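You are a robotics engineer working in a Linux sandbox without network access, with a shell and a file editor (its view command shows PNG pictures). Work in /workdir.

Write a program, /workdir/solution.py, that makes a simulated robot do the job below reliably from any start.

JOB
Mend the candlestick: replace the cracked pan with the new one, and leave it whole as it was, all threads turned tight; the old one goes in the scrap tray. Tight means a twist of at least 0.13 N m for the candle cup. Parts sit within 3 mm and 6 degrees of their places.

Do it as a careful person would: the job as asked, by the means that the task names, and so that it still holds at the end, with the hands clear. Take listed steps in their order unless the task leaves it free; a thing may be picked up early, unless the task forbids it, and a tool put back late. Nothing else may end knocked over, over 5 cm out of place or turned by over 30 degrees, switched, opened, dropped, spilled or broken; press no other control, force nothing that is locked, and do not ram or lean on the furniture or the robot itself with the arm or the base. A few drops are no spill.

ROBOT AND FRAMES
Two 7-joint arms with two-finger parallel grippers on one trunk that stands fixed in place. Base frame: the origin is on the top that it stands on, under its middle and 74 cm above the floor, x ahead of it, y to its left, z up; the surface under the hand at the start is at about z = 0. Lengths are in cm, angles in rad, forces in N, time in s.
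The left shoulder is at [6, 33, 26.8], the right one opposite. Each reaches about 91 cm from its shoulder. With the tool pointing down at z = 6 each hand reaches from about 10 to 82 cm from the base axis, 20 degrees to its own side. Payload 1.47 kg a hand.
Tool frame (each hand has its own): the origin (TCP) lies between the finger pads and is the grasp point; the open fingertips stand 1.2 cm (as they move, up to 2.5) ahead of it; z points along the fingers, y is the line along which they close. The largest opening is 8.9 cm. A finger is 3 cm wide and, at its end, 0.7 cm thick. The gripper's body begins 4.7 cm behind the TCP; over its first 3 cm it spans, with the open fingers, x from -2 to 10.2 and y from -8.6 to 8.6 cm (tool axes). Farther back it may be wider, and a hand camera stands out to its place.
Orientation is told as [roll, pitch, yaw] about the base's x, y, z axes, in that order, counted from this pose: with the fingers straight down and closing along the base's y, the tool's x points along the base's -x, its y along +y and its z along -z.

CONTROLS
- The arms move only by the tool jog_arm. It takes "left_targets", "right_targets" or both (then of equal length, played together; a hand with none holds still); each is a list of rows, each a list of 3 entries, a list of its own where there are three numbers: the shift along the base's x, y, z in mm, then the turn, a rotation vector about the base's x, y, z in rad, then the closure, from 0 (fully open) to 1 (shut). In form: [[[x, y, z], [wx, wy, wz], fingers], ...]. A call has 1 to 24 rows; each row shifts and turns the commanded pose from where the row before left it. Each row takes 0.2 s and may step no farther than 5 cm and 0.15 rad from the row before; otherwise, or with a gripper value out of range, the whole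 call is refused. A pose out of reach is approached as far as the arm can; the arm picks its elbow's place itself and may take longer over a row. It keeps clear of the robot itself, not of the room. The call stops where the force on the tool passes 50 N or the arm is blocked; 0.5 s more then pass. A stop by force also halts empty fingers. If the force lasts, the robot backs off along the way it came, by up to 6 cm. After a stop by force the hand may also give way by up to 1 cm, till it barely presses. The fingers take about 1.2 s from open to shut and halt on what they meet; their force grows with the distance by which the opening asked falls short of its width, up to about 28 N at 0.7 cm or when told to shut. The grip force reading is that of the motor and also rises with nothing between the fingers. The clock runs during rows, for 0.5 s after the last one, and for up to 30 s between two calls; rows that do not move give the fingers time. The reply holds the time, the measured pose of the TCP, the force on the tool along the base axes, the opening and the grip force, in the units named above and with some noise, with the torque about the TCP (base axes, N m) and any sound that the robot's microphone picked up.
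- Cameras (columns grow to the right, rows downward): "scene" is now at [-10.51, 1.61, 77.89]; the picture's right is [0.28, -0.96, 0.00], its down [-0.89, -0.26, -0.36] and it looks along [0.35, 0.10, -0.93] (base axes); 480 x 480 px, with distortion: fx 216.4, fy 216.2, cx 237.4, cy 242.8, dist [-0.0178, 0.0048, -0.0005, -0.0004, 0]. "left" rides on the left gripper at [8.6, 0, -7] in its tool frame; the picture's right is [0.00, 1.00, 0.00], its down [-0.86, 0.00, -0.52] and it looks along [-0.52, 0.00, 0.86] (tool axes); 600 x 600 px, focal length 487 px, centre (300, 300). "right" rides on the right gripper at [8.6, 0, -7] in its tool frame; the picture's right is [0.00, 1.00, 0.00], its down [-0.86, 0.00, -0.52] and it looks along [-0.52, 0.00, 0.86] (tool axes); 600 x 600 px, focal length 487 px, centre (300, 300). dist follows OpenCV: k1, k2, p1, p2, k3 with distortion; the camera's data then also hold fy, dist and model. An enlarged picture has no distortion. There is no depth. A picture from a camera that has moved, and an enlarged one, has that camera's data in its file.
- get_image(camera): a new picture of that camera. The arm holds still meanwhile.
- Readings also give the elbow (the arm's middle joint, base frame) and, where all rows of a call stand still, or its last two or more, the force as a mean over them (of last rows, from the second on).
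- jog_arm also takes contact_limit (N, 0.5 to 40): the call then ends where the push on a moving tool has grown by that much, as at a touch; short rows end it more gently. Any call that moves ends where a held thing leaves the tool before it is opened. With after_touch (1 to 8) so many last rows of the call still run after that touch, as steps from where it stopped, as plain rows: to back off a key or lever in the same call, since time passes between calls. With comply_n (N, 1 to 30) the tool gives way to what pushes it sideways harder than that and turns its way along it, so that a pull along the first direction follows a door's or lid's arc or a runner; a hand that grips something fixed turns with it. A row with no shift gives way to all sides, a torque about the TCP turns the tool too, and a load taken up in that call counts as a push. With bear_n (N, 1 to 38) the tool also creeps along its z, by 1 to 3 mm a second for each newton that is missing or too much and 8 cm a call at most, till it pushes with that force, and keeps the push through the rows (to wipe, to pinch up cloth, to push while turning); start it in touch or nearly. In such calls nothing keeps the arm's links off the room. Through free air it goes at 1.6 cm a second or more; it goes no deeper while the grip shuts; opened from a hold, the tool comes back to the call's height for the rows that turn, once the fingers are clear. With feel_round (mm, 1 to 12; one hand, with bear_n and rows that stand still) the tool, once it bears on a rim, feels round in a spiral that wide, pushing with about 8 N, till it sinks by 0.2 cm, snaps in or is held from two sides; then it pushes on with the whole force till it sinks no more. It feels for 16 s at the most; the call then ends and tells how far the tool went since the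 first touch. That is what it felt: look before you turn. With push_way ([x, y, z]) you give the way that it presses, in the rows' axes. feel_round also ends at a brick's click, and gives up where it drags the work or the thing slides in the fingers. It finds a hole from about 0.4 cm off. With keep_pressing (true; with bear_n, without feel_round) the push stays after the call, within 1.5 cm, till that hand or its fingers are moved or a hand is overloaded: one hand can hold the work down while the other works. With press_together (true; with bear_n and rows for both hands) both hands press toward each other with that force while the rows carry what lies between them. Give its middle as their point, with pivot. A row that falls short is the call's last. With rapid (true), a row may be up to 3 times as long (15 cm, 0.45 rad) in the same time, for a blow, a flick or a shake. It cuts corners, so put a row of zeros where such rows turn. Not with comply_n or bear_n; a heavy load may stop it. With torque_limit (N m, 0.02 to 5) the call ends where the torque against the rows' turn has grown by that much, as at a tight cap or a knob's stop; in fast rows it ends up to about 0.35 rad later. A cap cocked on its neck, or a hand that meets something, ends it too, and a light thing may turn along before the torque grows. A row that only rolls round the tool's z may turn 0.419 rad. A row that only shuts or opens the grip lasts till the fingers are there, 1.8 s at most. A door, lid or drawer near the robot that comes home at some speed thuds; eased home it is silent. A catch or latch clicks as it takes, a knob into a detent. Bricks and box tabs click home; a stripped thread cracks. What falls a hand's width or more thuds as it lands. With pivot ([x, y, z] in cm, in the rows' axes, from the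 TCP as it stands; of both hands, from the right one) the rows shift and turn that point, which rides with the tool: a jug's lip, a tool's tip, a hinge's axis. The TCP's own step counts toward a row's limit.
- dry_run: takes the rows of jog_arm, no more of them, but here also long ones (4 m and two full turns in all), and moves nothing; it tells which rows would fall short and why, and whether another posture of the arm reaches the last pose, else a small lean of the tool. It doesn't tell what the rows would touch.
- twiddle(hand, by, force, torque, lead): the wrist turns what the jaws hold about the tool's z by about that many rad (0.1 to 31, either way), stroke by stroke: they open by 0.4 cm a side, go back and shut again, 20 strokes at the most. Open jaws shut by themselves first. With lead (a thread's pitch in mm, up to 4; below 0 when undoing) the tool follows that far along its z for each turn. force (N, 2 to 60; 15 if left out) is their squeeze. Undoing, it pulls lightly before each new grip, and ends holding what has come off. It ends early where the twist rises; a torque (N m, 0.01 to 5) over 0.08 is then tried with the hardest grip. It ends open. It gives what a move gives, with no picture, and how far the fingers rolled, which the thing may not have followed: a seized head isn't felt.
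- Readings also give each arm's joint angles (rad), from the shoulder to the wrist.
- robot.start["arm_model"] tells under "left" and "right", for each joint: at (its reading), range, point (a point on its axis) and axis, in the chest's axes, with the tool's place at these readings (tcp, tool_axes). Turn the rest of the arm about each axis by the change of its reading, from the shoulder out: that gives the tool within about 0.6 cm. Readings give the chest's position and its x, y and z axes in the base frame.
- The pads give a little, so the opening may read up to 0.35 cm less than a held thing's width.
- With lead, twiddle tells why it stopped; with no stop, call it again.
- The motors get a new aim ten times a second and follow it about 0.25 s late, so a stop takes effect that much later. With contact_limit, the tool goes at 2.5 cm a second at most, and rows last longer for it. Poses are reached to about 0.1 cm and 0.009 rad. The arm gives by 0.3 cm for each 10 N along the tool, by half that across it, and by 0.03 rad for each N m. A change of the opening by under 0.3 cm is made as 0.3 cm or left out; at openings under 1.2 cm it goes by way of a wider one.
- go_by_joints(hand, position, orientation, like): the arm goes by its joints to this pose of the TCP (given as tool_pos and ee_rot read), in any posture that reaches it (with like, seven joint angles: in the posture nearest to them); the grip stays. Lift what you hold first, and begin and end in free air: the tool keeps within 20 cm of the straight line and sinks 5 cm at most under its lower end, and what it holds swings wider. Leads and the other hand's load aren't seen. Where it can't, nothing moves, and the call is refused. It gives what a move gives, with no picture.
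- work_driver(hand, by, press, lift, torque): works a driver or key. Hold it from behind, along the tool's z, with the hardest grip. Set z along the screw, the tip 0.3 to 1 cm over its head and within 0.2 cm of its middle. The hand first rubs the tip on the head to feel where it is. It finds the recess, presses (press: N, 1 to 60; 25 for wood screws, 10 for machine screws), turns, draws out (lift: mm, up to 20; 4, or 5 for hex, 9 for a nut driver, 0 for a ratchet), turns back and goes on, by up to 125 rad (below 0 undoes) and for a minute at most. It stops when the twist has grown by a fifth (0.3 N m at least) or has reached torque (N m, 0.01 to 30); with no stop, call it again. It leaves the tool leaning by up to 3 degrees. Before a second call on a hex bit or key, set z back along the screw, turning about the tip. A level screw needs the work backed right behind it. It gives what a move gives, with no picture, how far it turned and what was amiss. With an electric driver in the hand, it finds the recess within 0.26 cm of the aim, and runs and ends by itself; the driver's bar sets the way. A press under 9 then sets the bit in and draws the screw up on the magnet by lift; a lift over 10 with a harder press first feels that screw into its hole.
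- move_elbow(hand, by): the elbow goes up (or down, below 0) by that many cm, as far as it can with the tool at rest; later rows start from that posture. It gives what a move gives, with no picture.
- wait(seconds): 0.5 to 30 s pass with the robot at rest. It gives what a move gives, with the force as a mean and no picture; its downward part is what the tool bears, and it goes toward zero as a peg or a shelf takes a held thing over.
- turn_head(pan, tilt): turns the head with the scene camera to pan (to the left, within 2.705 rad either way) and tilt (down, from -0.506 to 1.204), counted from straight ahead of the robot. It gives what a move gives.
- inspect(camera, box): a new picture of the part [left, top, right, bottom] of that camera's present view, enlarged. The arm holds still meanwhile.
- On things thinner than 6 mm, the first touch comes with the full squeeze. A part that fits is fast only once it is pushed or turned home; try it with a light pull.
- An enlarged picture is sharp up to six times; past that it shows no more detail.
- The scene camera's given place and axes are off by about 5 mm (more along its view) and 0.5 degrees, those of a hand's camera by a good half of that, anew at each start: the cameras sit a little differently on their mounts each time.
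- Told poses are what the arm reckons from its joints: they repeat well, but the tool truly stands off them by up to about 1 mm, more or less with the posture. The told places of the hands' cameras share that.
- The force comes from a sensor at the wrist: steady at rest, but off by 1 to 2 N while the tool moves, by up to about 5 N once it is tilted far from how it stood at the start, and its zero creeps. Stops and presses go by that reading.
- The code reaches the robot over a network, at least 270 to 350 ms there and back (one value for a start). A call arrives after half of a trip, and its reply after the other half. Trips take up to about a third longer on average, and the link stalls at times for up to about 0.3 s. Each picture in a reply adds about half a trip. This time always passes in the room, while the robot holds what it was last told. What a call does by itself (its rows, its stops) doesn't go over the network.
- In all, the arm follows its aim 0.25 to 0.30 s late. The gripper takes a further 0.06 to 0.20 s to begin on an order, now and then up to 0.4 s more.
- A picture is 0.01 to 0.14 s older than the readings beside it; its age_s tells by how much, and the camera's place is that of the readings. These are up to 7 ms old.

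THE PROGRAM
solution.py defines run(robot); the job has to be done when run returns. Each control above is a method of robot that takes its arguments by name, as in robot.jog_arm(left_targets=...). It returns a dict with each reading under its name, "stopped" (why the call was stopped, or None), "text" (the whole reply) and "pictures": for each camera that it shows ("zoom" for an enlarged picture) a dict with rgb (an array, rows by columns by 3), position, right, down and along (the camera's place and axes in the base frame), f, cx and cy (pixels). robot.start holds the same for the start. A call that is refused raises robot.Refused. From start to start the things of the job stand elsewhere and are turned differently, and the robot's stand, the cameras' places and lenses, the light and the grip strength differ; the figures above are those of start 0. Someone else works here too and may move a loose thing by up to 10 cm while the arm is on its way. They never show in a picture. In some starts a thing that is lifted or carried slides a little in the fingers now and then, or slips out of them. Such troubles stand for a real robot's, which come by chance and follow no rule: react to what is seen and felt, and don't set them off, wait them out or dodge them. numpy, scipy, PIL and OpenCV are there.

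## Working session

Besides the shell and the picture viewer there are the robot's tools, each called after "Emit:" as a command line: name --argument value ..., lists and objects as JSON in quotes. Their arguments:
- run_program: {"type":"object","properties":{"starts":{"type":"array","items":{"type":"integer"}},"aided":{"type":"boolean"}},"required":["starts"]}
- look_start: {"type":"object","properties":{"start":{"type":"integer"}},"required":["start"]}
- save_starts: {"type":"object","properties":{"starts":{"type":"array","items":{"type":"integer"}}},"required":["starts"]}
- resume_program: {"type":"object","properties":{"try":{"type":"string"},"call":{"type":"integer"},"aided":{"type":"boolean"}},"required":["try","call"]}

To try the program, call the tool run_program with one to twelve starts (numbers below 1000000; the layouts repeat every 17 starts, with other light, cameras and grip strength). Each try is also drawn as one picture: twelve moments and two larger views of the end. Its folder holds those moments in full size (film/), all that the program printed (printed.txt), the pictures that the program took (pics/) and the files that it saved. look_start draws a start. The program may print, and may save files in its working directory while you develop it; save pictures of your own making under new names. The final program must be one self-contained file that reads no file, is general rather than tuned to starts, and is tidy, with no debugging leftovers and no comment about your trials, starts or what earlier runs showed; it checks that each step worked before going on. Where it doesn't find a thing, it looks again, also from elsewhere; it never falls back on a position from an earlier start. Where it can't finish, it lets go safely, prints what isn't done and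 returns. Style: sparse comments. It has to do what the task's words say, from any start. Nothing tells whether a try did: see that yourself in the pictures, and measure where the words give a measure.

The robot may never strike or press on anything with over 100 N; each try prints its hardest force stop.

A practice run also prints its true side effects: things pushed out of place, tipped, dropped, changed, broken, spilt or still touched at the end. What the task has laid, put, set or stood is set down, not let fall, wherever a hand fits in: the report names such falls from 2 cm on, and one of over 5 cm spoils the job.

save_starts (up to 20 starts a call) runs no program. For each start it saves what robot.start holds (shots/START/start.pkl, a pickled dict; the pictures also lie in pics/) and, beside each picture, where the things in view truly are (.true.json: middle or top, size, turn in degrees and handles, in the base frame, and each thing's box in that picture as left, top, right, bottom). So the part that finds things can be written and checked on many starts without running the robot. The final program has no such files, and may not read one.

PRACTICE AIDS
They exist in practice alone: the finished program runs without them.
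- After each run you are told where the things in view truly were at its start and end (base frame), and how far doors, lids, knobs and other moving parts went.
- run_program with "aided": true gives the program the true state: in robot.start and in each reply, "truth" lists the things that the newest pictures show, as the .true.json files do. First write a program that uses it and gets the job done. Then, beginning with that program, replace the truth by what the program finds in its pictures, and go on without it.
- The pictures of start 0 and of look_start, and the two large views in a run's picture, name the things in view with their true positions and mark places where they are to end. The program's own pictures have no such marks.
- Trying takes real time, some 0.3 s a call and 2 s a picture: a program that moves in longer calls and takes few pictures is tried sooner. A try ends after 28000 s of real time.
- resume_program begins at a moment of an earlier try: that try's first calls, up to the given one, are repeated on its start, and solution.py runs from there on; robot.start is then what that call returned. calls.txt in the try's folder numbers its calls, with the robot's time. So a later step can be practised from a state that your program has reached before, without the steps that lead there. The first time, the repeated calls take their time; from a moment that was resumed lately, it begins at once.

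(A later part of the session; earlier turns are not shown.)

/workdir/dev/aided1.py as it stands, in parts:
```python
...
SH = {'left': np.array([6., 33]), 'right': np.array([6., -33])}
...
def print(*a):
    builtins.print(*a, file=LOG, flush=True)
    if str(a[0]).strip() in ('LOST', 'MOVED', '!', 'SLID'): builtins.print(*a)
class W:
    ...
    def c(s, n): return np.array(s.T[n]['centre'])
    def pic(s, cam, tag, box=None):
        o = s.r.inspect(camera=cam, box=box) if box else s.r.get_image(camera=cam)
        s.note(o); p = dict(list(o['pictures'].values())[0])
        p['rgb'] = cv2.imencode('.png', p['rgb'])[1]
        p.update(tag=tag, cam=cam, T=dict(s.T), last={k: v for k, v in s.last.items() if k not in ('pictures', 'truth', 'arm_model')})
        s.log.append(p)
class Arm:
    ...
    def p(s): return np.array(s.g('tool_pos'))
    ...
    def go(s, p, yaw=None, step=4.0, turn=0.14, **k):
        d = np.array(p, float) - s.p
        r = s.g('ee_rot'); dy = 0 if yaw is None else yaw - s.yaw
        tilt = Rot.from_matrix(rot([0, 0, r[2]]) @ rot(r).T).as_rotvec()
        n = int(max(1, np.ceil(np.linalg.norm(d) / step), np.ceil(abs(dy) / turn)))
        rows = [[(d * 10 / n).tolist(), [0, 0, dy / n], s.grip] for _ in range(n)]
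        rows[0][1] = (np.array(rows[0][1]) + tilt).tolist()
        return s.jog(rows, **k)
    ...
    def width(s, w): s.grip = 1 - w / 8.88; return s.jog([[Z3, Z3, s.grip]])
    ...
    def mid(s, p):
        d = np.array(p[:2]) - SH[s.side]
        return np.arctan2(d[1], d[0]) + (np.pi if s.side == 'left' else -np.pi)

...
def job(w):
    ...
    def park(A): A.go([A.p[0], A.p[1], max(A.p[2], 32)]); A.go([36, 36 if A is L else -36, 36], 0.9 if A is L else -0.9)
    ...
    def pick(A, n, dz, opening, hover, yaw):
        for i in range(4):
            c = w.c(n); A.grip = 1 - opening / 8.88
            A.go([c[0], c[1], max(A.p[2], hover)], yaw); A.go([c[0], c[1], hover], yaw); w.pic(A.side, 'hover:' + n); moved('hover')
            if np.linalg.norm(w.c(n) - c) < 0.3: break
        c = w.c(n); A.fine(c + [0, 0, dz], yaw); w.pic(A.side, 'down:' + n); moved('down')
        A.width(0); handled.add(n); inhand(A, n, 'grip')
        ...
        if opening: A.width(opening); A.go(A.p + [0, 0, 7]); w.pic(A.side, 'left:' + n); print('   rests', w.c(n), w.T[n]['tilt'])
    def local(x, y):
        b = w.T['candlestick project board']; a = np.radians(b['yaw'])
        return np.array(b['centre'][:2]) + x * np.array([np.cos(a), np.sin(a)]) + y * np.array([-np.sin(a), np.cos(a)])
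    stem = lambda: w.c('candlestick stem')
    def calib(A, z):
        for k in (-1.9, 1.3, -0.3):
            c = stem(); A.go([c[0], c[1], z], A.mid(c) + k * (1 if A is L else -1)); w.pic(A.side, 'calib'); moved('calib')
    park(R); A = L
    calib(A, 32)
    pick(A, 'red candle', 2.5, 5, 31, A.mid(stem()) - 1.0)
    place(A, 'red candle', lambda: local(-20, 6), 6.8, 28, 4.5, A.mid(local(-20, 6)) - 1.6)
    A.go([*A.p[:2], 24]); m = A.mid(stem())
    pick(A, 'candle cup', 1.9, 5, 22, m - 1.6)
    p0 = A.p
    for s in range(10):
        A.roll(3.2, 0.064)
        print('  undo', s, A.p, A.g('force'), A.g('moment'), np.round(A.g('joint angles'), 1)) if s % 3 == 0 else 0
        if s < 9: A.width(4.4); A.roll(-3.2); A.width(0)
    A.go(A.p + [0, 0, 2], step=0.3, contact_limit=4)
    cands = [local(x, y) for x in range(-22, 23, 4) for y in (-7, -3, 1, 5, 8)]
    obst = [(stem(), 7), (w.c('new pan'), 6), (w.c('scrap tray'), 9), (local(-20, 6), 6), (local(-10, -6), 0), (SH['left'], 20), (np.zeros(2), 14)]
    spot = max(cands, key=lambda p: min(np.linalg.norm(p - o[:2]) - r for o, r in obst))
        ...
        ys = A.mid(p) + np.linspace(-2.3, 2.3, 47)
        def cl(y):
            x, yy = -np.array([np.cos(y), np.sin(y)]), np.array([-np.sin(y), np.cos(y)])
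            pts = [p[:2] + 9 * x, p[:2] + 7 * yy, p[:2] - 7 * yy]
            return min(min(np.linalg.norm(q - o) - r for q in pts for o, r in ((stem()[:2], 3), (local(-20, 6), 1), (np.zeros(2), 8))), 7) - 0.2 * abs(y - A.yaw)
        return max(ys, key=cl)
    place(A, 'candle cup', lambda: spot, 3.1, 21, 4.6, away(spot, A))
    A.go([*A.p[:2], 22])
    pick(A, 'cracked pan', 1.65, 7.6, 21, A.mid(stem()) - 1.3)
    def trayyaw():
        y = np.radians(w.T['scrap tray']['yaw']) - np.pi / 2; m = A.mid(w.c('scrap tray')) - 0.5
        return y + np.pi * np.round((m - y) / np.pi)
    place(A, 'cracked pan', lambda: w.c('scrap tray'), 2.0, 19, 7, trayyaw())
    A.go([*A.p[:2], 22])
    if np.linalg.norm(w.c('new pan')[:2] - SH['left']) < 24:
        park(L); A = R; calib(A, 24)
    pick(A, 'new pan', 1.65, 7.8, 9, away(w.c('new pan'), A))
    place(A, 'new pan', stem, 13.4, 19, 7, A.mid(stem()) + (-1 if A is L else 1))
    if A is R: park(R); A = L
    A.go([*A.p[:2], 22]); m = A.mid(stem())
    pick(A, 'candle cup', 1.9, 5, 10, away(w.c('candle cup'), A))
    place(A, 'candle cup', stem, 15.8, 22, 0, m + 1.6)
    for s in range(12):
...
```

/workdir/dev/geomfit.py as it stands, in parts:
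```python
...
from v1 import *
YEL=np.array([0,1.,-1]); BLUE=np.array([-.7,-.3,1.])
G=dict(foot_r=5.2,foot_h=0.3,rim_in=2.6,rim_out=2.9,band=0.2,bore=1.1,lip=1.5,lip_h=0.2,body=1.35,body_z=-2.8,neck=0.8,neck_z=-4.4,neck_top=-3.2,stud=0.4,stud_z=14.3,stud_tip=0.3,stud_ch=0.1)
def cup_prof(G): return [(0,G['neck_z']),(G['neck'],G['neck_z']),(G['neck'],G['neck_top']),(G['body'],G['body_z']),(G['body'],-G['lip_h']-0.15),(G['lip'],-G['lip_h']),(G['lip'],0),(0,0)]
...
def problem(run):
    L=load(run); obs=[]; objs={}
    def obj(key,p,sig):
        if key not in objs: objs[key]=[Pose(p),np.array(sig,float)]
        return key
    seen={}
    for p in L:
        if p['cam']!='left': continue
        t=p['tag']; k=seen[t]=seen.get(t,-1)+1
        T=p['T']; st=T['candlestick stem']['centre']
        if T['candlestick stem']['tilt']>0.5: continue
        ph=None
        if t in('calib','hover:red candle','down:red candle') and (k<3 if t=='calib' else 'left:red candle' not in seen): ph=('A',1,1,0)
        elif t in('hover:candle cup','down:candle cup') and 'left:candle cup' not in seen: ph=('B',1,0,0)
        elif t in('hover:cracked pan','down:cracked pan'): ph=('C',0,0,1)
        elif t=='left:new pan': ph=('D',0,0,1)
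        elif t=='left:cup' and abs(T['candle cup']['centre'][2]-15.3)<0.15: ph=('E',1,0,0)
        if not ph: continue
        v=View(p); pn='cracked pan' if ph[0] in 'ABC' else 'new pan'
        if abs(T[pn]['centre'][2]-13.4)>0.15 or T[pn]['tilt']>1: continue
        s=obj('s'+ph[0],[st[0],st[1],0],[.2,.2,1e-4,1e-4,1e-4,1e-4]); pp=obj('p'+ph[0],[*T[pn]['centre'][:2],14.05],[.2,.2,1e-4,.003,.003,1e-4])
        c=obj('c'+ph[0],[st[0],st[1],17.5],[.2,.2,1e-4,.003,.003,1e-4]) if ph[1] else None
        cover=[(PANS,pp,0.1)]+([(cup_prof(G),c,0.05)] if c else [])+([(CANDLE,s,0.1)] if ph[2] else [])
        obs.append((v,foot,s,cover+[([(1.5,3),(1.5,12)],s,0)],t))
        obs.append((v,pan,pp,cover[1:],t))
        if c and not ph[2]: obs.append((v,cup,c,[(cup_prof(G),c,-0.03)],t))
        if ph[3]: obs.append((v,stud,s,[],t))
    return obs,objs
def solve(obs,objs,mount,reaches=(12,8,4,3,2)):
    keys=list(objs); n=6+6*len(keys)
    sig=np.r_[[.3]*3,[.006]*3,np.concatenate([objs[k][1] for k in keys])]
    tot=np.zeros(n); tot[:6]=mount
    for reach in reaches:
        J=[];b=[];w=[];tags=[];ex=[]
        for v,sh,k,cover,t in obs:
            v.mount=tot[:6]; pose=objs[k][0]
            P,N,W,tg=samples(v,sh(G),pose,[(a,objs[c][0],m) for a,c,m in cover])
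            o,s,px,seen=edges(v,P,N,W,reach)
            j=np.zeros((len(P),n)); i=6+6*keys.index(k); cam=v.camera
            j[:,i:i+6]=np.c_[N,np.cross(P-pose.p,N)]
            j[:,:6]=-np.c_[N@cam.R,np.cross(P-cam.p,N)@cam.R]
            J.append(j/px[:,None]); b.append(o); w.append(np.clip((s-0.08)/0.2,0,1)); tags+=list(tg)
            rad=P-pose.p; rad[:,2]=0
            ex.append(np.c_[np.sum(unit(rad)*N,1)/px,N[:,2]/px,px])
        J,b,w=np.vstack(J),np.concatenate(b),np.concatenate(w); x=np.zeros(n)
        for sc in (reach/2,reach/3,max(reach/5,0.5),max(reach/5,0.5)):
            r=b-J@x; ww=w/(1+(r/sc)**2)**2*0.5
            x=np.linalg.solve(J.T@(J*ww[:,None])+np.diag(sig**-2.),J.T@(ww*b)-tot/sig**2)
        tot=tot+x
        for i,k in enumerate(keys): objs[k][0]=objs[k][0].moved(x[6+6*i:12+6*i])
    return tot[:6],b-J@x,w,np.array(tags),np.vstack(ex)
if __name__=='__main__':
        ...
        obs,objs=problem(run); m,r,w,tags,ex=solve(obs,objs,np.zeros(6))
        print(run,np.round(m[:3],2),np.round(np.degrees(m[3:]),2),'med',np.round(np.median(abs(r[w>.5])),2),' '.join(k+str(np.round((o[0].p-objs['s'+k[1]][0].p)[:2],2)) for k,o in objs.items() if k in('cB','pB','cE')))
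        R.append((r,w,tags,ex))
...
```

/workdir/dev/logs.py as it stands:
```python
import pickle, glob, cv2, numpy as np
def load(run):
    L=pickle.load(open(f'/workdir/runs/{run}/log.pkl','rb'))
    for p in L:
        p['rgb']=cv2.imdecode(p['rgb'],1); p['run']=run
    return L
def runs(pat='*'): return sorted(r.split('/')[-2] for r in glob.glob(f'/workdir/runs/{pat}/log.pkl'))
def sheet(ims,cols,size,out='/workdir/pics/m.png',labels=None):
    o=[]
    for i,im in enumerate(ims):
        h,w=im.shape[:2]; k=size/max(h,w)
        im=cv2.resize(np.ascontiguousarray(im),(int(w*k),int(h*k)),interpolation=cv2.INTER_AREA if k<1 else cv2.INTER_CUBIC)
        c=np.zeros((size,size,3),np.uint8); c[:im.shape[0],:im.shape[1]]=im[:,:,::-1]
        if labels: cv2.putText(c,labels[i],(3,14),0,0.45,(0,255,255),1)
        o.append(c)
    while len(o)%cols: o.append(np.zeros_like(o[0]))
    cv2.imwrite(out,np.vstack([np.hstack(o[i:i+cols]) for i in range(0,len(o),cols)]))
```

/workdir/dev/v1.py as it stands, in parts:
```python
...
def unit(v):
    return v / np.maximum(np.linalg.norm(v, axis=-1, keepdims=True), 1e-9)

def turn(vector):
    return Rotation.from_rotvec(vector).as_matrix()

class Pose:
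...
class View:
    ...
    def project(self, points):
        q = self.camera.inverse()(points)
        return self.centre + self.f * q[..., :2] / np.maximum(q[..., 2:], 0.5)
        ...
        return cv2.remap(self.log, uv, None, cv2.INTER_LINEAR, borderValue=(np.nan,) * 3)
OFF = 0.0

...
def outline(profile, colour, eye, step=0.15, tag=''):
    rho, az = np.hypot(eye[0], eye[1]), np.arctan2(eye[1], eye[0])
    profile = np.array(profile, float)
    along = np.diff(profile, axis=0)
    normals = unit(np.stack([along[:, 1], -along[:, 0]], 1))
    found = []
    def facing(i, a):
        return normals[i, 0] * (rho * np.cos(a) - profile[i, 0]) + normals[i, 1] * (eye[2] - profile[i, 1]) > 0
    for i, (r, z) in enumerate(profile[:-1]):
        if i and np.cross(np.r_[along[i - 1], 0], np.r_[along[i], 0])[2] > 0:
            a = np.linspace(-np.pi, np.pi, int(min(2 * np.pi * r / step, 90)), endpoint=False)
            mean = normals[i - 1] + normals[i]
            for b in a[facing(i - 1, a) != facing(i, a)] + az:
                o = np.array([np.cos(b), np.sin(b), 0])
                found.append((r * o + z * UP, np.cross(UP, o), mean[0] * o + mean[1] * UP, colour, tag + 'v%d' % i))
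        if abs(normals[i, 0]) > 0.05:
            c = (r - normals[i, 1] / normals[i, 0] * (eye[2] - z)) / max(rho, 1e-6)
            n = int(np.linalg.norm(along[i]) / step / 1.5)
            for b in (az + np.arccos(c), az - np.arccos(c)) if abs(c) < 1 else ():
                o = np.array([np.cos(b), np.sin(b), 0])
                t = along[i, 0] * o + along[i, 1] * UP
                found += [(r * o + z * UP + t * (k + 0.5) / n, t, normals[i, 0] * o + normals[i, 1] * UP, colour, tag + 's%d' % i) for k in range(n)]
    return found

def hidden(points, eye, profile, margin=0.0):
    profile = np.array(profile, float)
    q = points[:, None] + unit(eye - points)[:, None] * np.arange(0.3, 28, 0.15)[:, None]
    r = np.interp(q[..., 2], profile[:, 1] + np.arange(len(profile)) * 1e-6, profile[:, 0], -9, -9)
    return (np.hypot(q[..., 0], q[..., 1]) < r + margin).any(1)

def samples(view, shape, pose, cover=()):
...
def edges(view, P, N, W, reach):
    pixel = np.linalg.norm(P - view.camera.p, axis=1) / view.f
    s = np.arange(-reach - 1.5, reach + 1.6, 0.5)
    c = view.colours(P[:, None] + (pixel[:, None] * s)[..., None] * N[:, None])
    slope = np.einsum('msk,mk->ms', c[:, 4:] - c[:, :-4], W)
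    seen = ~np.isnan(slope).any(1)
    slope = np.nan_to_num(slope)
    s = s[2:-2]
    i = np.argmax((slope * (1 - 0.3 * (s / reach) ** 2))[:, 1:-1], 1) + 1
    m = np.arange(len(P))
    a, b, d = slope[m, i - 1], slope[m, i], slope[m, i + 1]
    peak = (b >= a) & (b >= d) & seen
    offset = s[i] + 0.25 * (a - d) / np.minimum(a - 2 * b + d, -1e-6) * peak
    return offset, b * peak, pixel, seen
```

```bash
cd /workdir; sed -i "s/c\[:, 4:\] - c\[:, :-4\]/c[:, :-4] - c[:, 4:]/" dev/v1.py; sed -i "s/BLUE=np.array(\[-.7,-.3,1.\])/BLUE=-np.array([-.7,-.3,1.]); LIGHT=-LIGHT/" dev/geomfit.py; time python3 dev/geomfit.py
```

```text
012_start1 [-0.01  0.17  0.57] [0.05 0.02 0.01] med 0.27 pB[-0.09 -0.08] cB[-0.16 -0.12]
012_start10 [0.18 0.31 0.23] [0.23 0.17 0.06] med 0.32 pB[-0.05 -0.09] cB[0.16 0.32] cE[0.19 0.25]
012_start11 [0.14 0.29 0.03] [-0.11  0.05 -0.01] med 0.31 pB[-0.08 -0.07] cB[-0.11 -0.08] cE[-0.09 -0.06]
012_start12 [ 0.16 -0.08  0.23] [0.13 0.22 0.1 ] med 0.28 pB[-0.06 -0.08] cB[-0.13 -0.11] cE[-0.07 -0.08]
012_start13 [-0.18  0.01 -0.03] [0.23 0.1  0.11] med 0.22 pB[-0.07 -0.07] cB[-0.11 -0.11]
012_start14 [-0.12  0.05 -0.32] [ 0.11 -0.14 -0.08] med 0.29 pB[-0.04 -0.1 ] cB[-0.11 -0.16] cE[-0.05 -0.11]
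012_start2 [ 0.1   0.12 -0.58] [0.04 0.22 0.1 ] med 0.31 pB[-0.03 -0.05] cB[-0.07 -0.06]
012_start5 [ 0.19 -0.11 -0.08] [0.11 0.14 0.04] med 0.32 pB[-0.   -0.08] cB[-0.05 -0.12] cE[-0.03 -0.12]
012_start6 [-0.04 -0.05  0.45] [ 0.45 -0.03 -0.02] med 0.31 pB[-0.09 -0.1 ] cB[-0.17 -0.14] cE[-0.1  -0.14]
012_start7 [ 0.09 -0.09  0.14] [-0.23  0.42  0.21] med 0.32 pB[-0.07 -0.13] cB[-0.14 -0.14] cE[-0.07 -0.12]
012_start8 [0.22 0.09 0.26] [ 0.18  0.03 -0.05] med 0.29 pB[-0.03 -0.06] cB[-0.1  -0.07] cE[-0.03 -0.08]
012_start9 [0.11 0.23 0.08] [ 0.3   0.04 -0.01] med 0.28 pB[-0.05 -0.08] cB[-0.12 -0.08] cE[-0.05 -0.06]
013_start15 [-0.3   0.06  0.  ] [-0.02  0.11  0.13] med 0.28 pB[-0.04 -0.11] cB[-0.13 -0.17] cE[0.08 0.03]
013_start16 [-0.15  0.02  0.58] [-0.14  0.23  0.18] med 0.25 pB[-0.13 -0.11] cB[-0.2  -0.12] cE[-0.13 -0.11]
  bore_far n  936 ok0.24 med 0.07 mad 0.63  cm 0.002  dr,dz [ 0.025 -0.03 ]
 bore_near n  936 ok0.50 med 0.88 mad 0.68  cm 0.022  dr,dz [0.031 0.011]
     cups3 n  754 ok0.17 med 0.20 mad 0.38  cm 0.005  dr,dz [ 0.007 -0.   ]
     cups5 n   78 ok0.67 med 0.06 mad 0.38  cm 0.002  dr,dz [0.001 0.   ]
     cupv1 n  620 ok0.29 med 0.60 mad 0.51  cm 0.021  dr,dz [0.036 0.02 ]
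     cupv3 n 1209 ok0.18 med 0.08 mad 0.48  cm 0.002  dr,dz [-0.003 -0.023]
     cupv5 n 1311 ok0.21 med -0.37 mad 0.38  cm -0.011  dr,dz [-0.013 -0.017]
     cupv6 n 1677 ok0.69 med 0.11 mad 0.22  cm 0.003  dr,dz [0.003 0.009]
    footv1 n 3806 ok0.85 med -0.04 mad 0.16  cm -0.003  dr,dz [-0.007 -0.034]
    footv2 n 5499 ok0.73 med -0.10 mad 0.26  cm -0.007  dr,dz [-0.004 -0.025]
    in_far n 2749 ok0.67 med 0.39 mad 0.32  cm 0.014  dr,dz [ 0.023 -0.01 ]
   in_near n 4608 ok0.72 med 0.09 mad 0.22  cm 0.003  dr,dz [0.009 0.016]
   out_far n 3034 ok0.57 med -0.36 mad 0.34  cm -0.015  dr,dz [-0.007 -0.026]
  out_near n 4032 ok0.41 med -0.34 mad 0.52  cm -0.010  dr,dz [-0.016 -0.012]
    studs0 n  700 ok0.45 med -0.32 mad 0.37  cm -0.008  dr,dz [-0.009 -0.   ]
real	0m16.984s
user	0m22.607s
sys	0m0.312s
```

```bash
cd /workdir; cat > /tmp/a.py <<'E'
import sys; sys.path.insert(0,'dev')
from geomfit import *
import v1; v1.OFF=0.5
ims=[]
def draw(v,pts,box,K=4):
    x,y,s=box; im=(255*(v.rgb[y:y+s,x:x+s]/255.)**0.55).astype(np.uint8); im=cv2.resize(im,None,fx=K,fy=K,interpolation=cv2.INTER_CUBIC)
    for q in pts: cv2.circle(im,tuple(np.round(((q-[x,y])*K-0.5)*16).astype(int)),16,(0,255,0),-1,cv2.LINE_AA,4)
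    return im
for run in ('012_start5','012_start12'):
    obs,objs=problem(run); m,r,w,tags,ex=solve(obs,objs,np.zeros(6))
    for t,box in (('hover:candle cup',(210,215,180)),('down:candle cup',(185,320,220)),('left:new pan',(265,255,60))):
        pts=[]
        for v,sh,k,cover,tt in obs:
            if tt==t:
                vv=v; v.mount=m; pts+=list(v.project(samples(v,sh(G),objs[k][0],[(a,objs[c][0],mm) for a,c,mm in cover])[0]))
        ims.append(draw(vv,pts,box,int(700/box[2])))
sheet(ims,3,640)
E
python3 /tmp/a.py
```

```text
(no output)
```

View /workdir/pics/m.png

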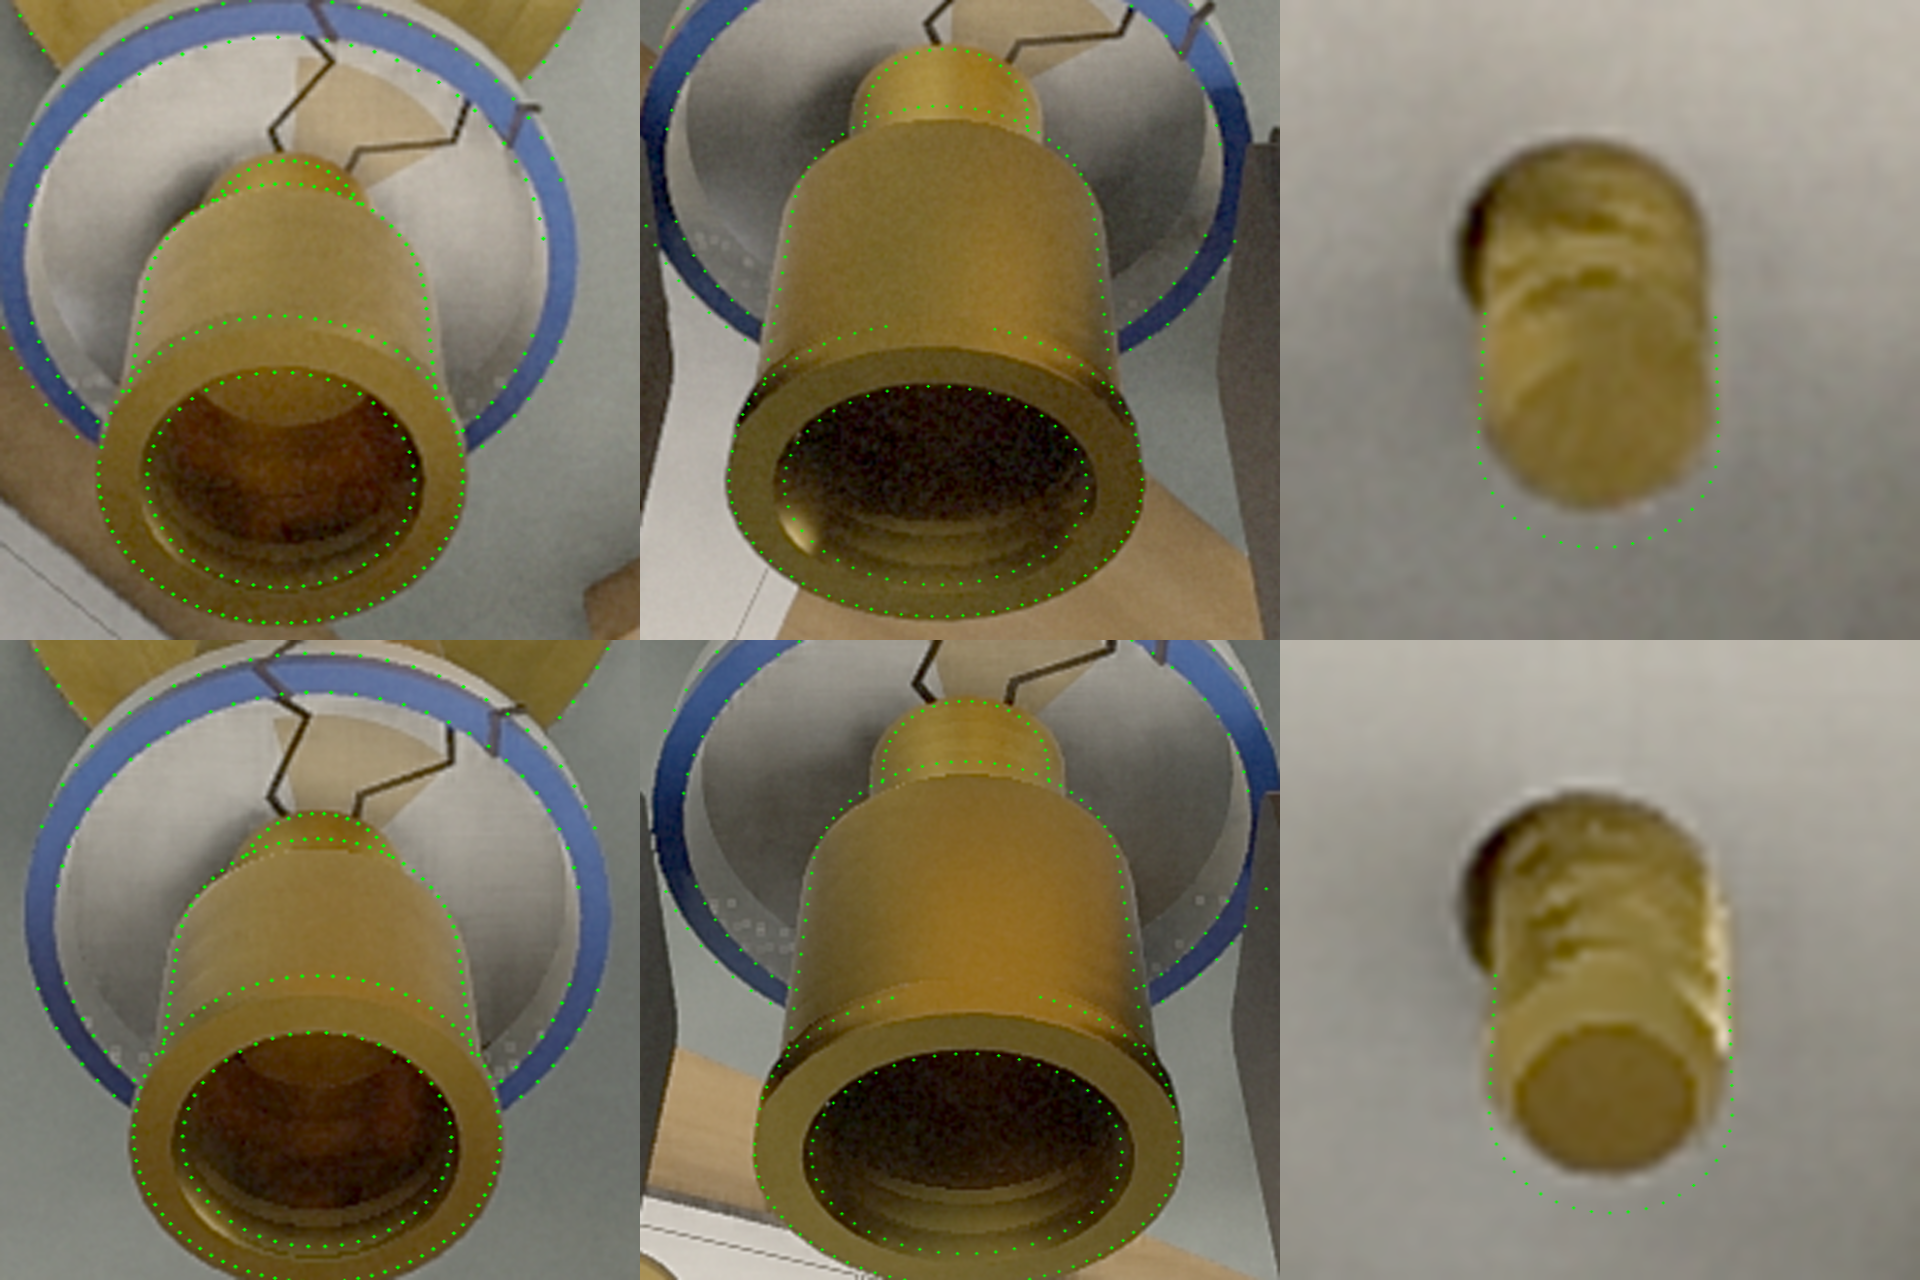

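```bash
cd /workdir; python3 - <<'E'
import re
s=open('dev/v1.py').read()
s=s.replace("OFF = 0.0","OFF = 0.5")
s=s.replace("""    return found

def hidden(points, eye, profile, margin=0.0):""","""    out = np.array([s[0] + 0.08 * unit(s[2]) for s in found])
    free = ~hidden(out, eye, profile, 0, -6)
    return [s for s, ok in zip(found, free) if ok]

def hidden(points, eye, profile, margin=0.0, start=0.3):""").replace("np.arange(0.3, 28, 0.15)","np.arange(start, 28, 0.15)")
open('dev/v1.py','w').write(s)
s=open('dev/geomfit.py').read()
s=s.replace("bore=1.1,lip=1.5,lip_h=0.2,body=1.35,body_z=-2.8,neck=0.8,neck_z=-4.4,neck_top=-3.2,stud=0.4,stud_z=14.3,stud_tip=0.3,stud_ch=0.1","bore=1.16,lip=1.5,lip_h=0.2,body=1.37,body_z=-2.65,neck=0.9,neck_z=-4.3,neck_top=-3.0,stud=0.4,stud_z=14.15,stud_tip=0.3,stud_ch=0.2")
s=s.replace("rim_in=2.6,rim_out=2.9","rim_in=2.62,rim_out=2.89").replace("[(cup_prof(G),c,-0.03)]","[]")
s=s.replace("n=6+6*len(keys)","n=6+6*len(keys)+2").replace("for k in keys])]","for k in keys]),SAG,SAG]")
s=s.replace("v.mount=tot[:6]; pose","v.mount=tot[:6]; v.told=Pose(v.tcp)@Pose([0,0,0],turn(np.r_[tot[-2:],0]))@Pose(-v.tcp)@v.told0; pose")
s=s.replace("            J.append(j/px","            j[:,-2:]=-np.cross(P-v.tcp,N)[:,:2]\n            J.append(j/px")
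s=s.replace("v=View(p);","v=View(p); v.told0=v.told; v.tcp=np.array(p['last']['left_tool_pos']); objs.setdefault('T'+ph[0],[Pose([*st[:2],0]),np.ones(6)*1e-4]);")
s=s.replace("    return tot[:6],b-J@x","    objs['sag']=[Pose(np.r_[np.degrees(tot[-2:]),0]),0]\n    return tot[:6],b-J@x").replace("PANS=","SAG=0.02\nPANS=")
s=s.replace("if k in('cB','pB','cE')))","if k in('cB','pB','cE')),'sag',np.round(objs['sag'][0].p[:2],2),'truth',np.round((objs['sB'][0].p-objs['TB'][0].p)[:2],2))")
open('dev/geomfit.py','w').write(s)
E
time python3 dev/geomfit.py
```

```text
012_start1 [-0.02  0.17  0.5 ] [ 0.06 -0.02 -0.01] med 0.22 pB[-0.05 -0.06] cB[-0.09 -0.08] sag [0.03 0.04] truth [0.13 0.01]
012_start10 [0.15 0.33 0.19] [0.33 0.19 0.08] med 0.3 pB[-0.06 -0.05] cB[0.13 0.28] cE[0.12 0.24] sag [-0.03 -0.23] truth [-0.06 -0.02]
012_start11 [ 0.12  0.24 -0.03] [-0.19  0.02 -0.04] med 0.26 pB[-0.05 -0.03] cB[-0.09 -0.04] cE[-0.08 -0.02] sag [-0.13  0.1 ] truth [0.13 0.08]
012_start12 [ 0.14 -0.13  0.17] [0.08 0.19 0.08] med 0.24 pB[-0.02 -0.04] cB[-0.04 -0.05] cE[-0.05 -0.05] sag [-0.11  0.12] truth [0.02 0.07]
012_start13 [-0.22 -0.05 -0.12] [0.13 0.11 0.13] med 0.21 pB[-0.04 -0.03] cB[-0.07 -0.04] sag [-0.14  0.06] truth [-0.03  0.07]
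012_start14 [-0.12  0.06 -0.38] [ 0.14 -0.19 -0.12] med 0.23 pB[-0.02 -0.07] cB[-0.05 -0.08] cE[-0.04 -0.09] sag [ 0.03 -0.02] truth [0.04 0.1 ]
012_start2 [ 0.07  0.06 -0.63] [-0.01  0.2   0.11] med 0.22 pB[-0.04 -0.03] cB[-0.07 -0.03] sag [-0.08 -0.04] truth [0.09 0.05]
012_start5 [ 0.19 -0.18 -0.12] [-0.01  0.09  0.01] med 0.29 pB[-0.07 -0.08] cB[-0.11 -0.1 ] cE[-0.1  -0.11] sag [-0.07 -0.14] truth [0.08 0.1 ]
012_start6 [ 0.04 -0.16  0.37] [ 0.26 -0.22 -0.14] med 0.24 pB[-0.05 -0.06] cB[-0.09 -0.07] cE[-0.07 -0.11] sag [-0.04  0.37] truth [0.13 0.09]
012_start7 [ 0.11 -0.07  0.13] [-0.1   0.34  0.16] med 0.32 pB[-0.08 -0.1 ] cB[-0.1  -0.12] cE[-0.08 -0.14] sag [ 0.13 -0.08] truth [-0.01  0.09]
012_start8 [0.15 0.03 0.22] [0.13 0.07 0.02] med 0.26 pB[-0.1  -0.06] cB[-0.14 -0.07] cE[-0.11 -0.09] sag [-0.09 -0.29] truth [ 0.06 -0.01]
012_start9 [0.12 0.25 0.04] [ 0.39 -0.04 -0.05] med 0.25 pB[-0.03 -0.07] cB[-0.06 -0.08] cE[-0.04 -0.08] sag [ 0.16 -0.01] truth [0.01 0.07]
013_start15 [-0.3  -0.   -0.06] [-0.1   0.07  0.11] med 0.24 pB[-0.04 -0.08] cB[-0.07 -0.09] cE[ 0.08 -0.01] sag [-0.08  0.09] truth [0.05 0.18]
013_start16 [-0.11  0.01  0.53] [-0.15  0.14  0.11] med 0.25 pB[-0.07 -0.06] cB[-0.11 -0.07] cE[-0.07 -0.08] sag [-0.04  0.18] truth [0.07 0.08]
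  bore_far n  936 ok0.52 med 0.34 mad 0.27  cm 0.009  dr,dz [0.002 0.006]
 bore_near n  936 ok0.80 med 0.11 mad 0.25  cm 0.003  dr,dz [0.008 0.007]
     cups3 n  786 ok0.24 med 0.15 mad 0.46  cm 0.004  dr,dz [ 0.008 -0.001]
     cups5 n   78 ok0.68 med 0.17 mad 0.31  cm 0.005  dr,dz [0.005 0.   ]
     cupv1 n  792 ok0.53 med 0.34 mad 0.28  cm 0.012  dr,dz [ 0.    -0.041]
     cupv3 n  826 ok0.23 med 0.20 mad 0.32  cm 0.007  dr,dz [ 0.006 -0.001]
     cupv5 n  470 ok0.57 med -0.31 mad 0.36  cm -0.009  dr,dz [-0.005  0.008]
     cupv6 n 1677 ok0.76 med 0.13 mad 0.25  cm 0.004  dr,dz [ 0.009 -0.004]
    footv1 n 3820 ok0.86 med -0.05 mad 0.15  cm -0.003  dr,dz [-0.006 -0.019]
    footv2 n 5511 ok0.74 med -0.05 mad 0.24  cm -0.003  dr,dz [-0.001 -0.01 ]
    in_far n 2765 ok0.77 med 0.11 mad 0.21  cm 0.004  dr,dz [0.004 0.003]
   in_near n 4608 ok0.75 med 0.10 mad 0.19  cm 0.004  dr,dz [0.007 0.016]
   out_far n 3035 ok0.67 med -0.33 mad 0.29  cm -0.012  dr,dz [-0.004 -0.019]
  out_near n 4032 ok0.55 med -0.16 mad 0.31  cm -0.006  dr,dz [-0.01  -0.025]
    studs0 n  490 ok0.51 med -0.39 mad 0.46  cm -0.012  dr,dz [-0.008 -0.   ]
    studs1 n  140 ok0.68 med -0.22 mad 0.28  cm -0.005  dr,dz [-0.006 -0.003]
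    studv1 n  356 ok0.43 med -0.54 mad 0.44  cm -0.017  dr,dz [-0.02   0.012]
    studv2 n  285 ok0.60 med -0.00 mad 0.46  cm -0.000  dr,dz [-0.044  0.061]
real	0m21.711s
user	0m25.304s
sys	0m0.298s
```

```bash
cd /workdir; cat > /tmp/a.py <<'E'
import sys; sys.path.insert(0,'dev')
from geomfit import *
ims=[]
def draw(v,pts,box,K=4):
    x,y,s=box; im=(255*(v.rgb[y:y+s,x:x+s]/255.)**0.55).astype(np.uint8); im=cv2.resize(im,None,fx=K,fy=K,interpolation=cv2.INTER_CUBIC)
    for q in pts: cv2.circle(im,tuple(np.round(((q-[x,y])*K-0.5)*16).astype(int)),16,(0,255,0),-1,cv2.LINE_AA,4)
    return im
for run in ('012_start10','013_start15'):
    obs,objs=problem(run); m,r,w,tags,ex=solve(obs,objs,np.zeros(6))
    for t,box in (('hover:candle cup',(140,80,320)),('down:candle cup',(185,320,220)),('left:cup',(150,60,300))):
        pts=[]
        for v,sh,k,cover,tt in obs:
            if tt==t:
                vv=v; v.mount=m; pts+=list(v.project(samples(v,sh(G),objs[k][0],[(a,objs[c][0],mm) for a,c,mm in cover])[0]))
        ims.append(draw(vv,pts,box,int(700/box[2])))
    for p in load(run):
        if p['tag'] in('calib','hover:candle cup','left:cup'): print(run,p['tag'],[(p['T'][n]['centre'],p['T'][n]['tilt']) for n in ('candlestick stem','candle cup','cracked pan')])
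sheet(ims,3,560)
E
python3 /tmp/a.py
```

```text
012_start10 calib [([33.8, 6.1, 7.6], 0), ([33.8, 6.1, 15.3], 0), ([33.8, 6.1, 13.4], 0)]
012_start10 calib [([33.8, 6.1, 7.6], 0), ([33.8, 6.1, 15.3], 0), ([33.8, 6.1, 13.4], 0)]
012_start10 calib [([33.8, 6.1, 7.6], 0), ([33.8, 6.1, 15.3], 0), ([33.8, 6.1, 13.4], 0)]
012_start10 hover:candle cup [([33.8, 6.1, 7.6], 0), ([33.8, 6.1, 15.3], 0), ([33.8, 6.1, 13.4], 0)]
012_start10 hover:candle cup [([33.8, 6.1, 7.6], 0), ([38.0, -13.1, 3.1], 0), ([27.1, -15.5, 2.0], 0)]
012_start10 hover:candle cup [([33.8, 6.1, 7.6], 0), ([38.0, -13.1, 3.1], 0), ([27.1, -15.5, 2.0], 0)]
012_start10 left:cup [([33.8, 6.2, 7.6], 0), ([33.8, 6.2, 15.3], 0), ([27.1, -15.5, 2.0], 0)]
013_start15 calib [([33.0, 9.6, 7.6], 0), ([33.0, 9.6, 15.3], 0), ([33.0, 9.6, 13.4], 0)]
013_start15 calib [([33.0, 9.6, 7.6], 0), ([33.0, 9.6, 15.3], 0), ([33.0, 9.6, 13.4], 0)]
013_start15 calib [([33.0, 9.6, 7.6], 0), ([33.0, 9.6, 15.3], 0), ([33.0, 9.6, 13.4], 0)]
013_start15 hover:candle cup [([33.0, 9.6, 7.6], 0), ([33.0, 9.6, 15.3], 0), ([33.0, 9.6, 13.4], 0)]
013_start15 calib [([33.0, 9.6, 7.6], 0), ([37.6, -2.1, 3.1], 0), ([23.8, -12.2, 2.0], 0)]
013_start15 calib [([33.0, 9.6, 7.6], 0), ([37.6, -2.1, 3.1], 0), ([23.8, -12.2, 2.0], 0)]
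013_start15 calib [([33.0, 9.6, 7.6], 0), ([37.6, -2.1, 3.1], 0), ([23.8, -12.2, 2.0], 0)]
013_start15 hover:candle cup [([33.0, 9.6, 7.6], 0), ([37.6, -2.1, 3.1], 0), ([23.8, -12.2, 2.0], 0)]
013_start15 left:cup [([33.0, 9.6, 7.6], 0), ([33.0, 9.6, 15.3], 0), ([23.8, -12.1, 2.0], 0)]
```

View /workdir/pics/m.png

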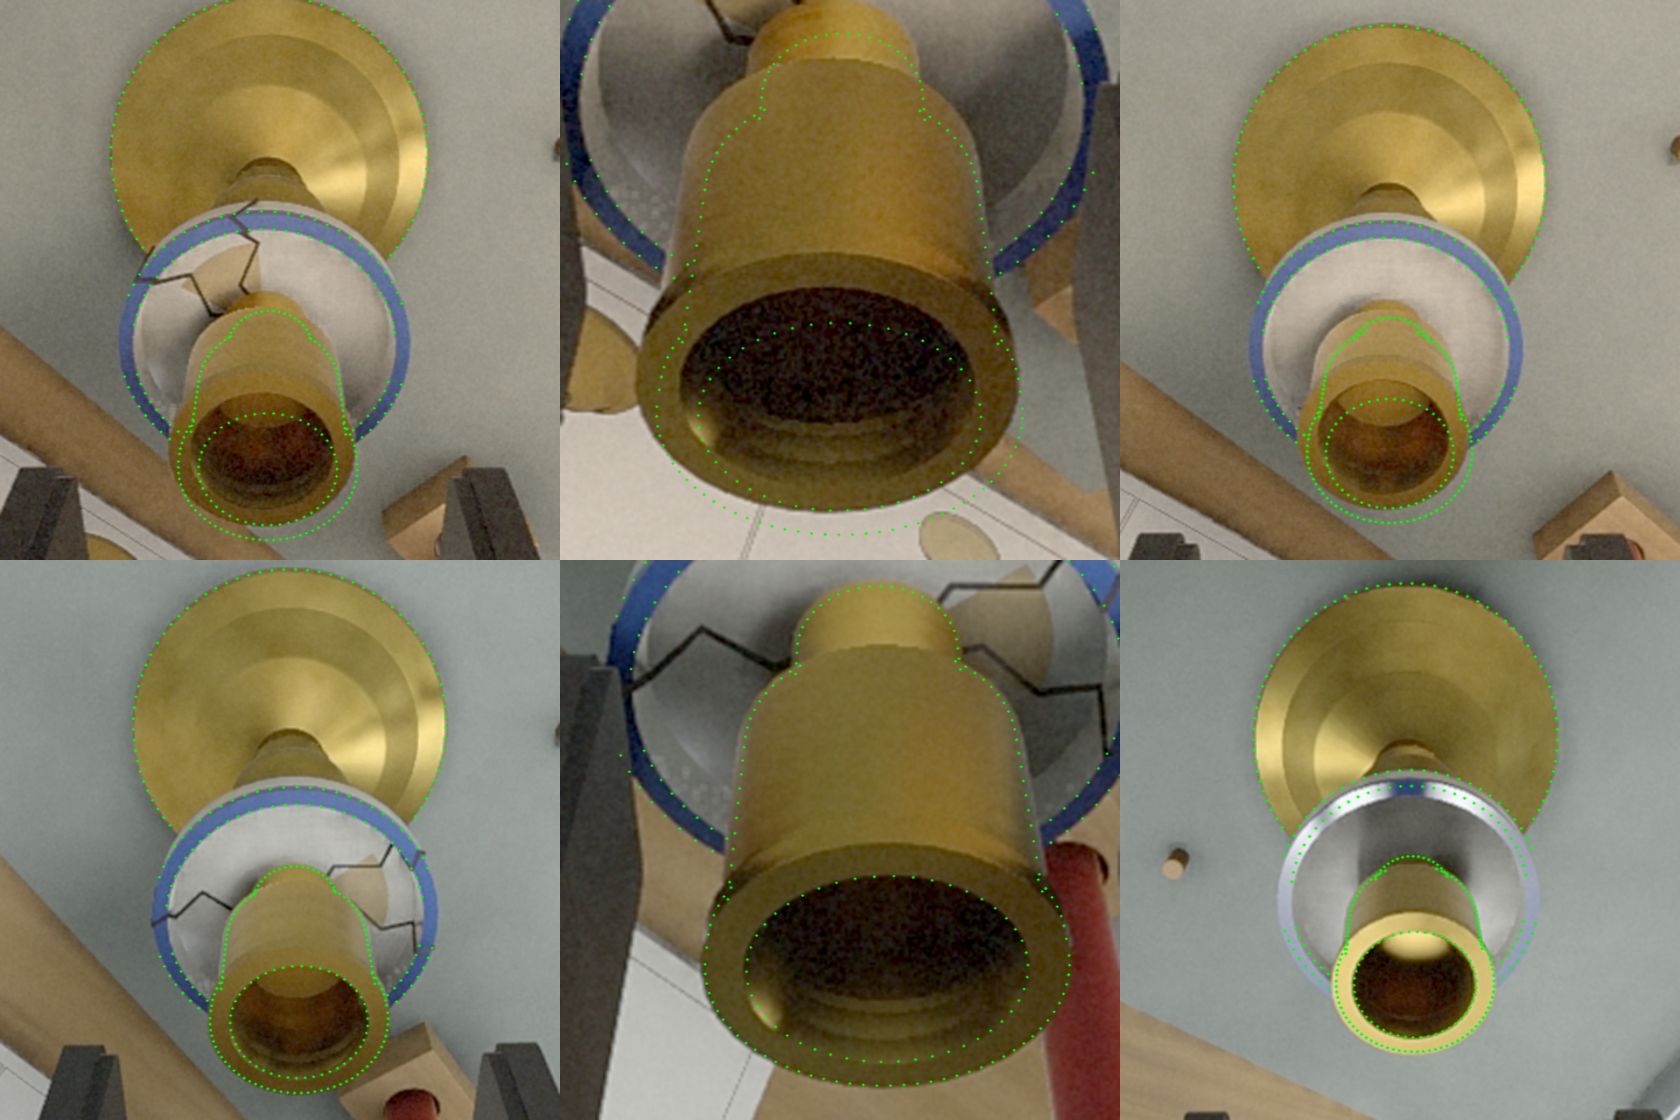

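```bash
cd /workdir; python3 - <<'E'
s=open('dev/aided1.py').read()
s=s.replace("""    park(R); A = L
    calib(A, 32)
""","""    def ring(A, c, zs, tag, ks=(-2.25, -0.75, 0.75, 2.25)):
        A.width(8.88); A.go([c[0], c[1], max(zs[0], A.p[2])]); ks = list(ks)
        for z in zs:
            for k in ks:
                A.go([c[0], c[1], z], A.mid(c) + k); w.pic(A.side, tag)
            ks.reverse()
    park(R); A = L
    ring(A, stem(), (32,), 'ringA')
""")
s=s.replace("""    A.go([*A.p[:2], 24]); m = A.mid(stem())
""","""    A.go([*A.p[:2], 24]); m = A.mid(stem())
    ring(A, stem(), (23, 18.5), 'ringB')
""")
s=s.replace("""    pick(A, 'cracked pan',""","""    ring(A, stem(), (22, 17.5), 'ringC')
    pick(A, 'cracked pan',""")
s=s[:s.index("    if np.linalg.norm(w.c('new pan')[:2] - SH['left']) < 24:")]+"    ring(A, stem(), (22, 17.5), 'ringF')\n"
open('solution.py','w').write(s)
E
tail -22 solution.py | cut -c1-140
```

```text
        if s < 9: A.width(4.4); A.roll(-3.2); A.width(0)
    A.go(A.p + [0, 0, 2], step=0.3, contact_limit=4)
    cands = [local(x, y) for x in range(-22, 23, 4) for y in (-7, -3, 1, 5, 8)]
    obst = [(stem(), 7), (w.c('new pan'), 6), (w.c('scrap tray'), 9), (local(-20, 6), 6), (local(-10, -6), 0), (SH['left'], 20), (np.zeros(2
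    spot = max(cands, key=lambda p: min(np.linalg.norm(p - o[:2]) - r for o, r in obst))
    def away(p, A):
        ys = A.mid(p) + np.linspace(-2.3, 2.3, 47)
        def cl(y):
            x, yy = -np.array([np.cos(y), np.sin(y)]), np.array([-np.sin(y), np.cos(y)])
            pts = [p[:2] + 9 * x, p[:2] + 7 * yy, p[:2] - 7 * yy]
            return min(min(np.linalg.norm(q - o) - r for q in pts for o, r in ((stem()[:2], 3), (local(-20, 6), 1), (np.zeros(2), 8))), 7) -
        return max(ys, key=cl)
    place(A, 'candle cup', lambda: spot, 3.1, 21, 4.6, away(spot, A))
    A.go([*A.p[:2], 22])
    ring(A, stem(), (22, 17.5), 'ringC')
    pick(A, 'cracked pan', 1.65, 7.6, 21, A.mid(stem()) - 1.3)
    def trayyaw():
        y = np.radians(w.T['scrap tray']['yaw']) - np.pi / 2; m = A.mid(w.c('scrap tray')) - 0.5
        return y + np.pi * np.round((m - y) / np.pi)
    place(A, 'cracked pan', lambda: w.c('scrap tray'), 2.0, 19, 7, trayyaw())
    A.go([*A.p[:2], 22])
    ring(A, stem(), (22, 17.5), 'ringF')
```

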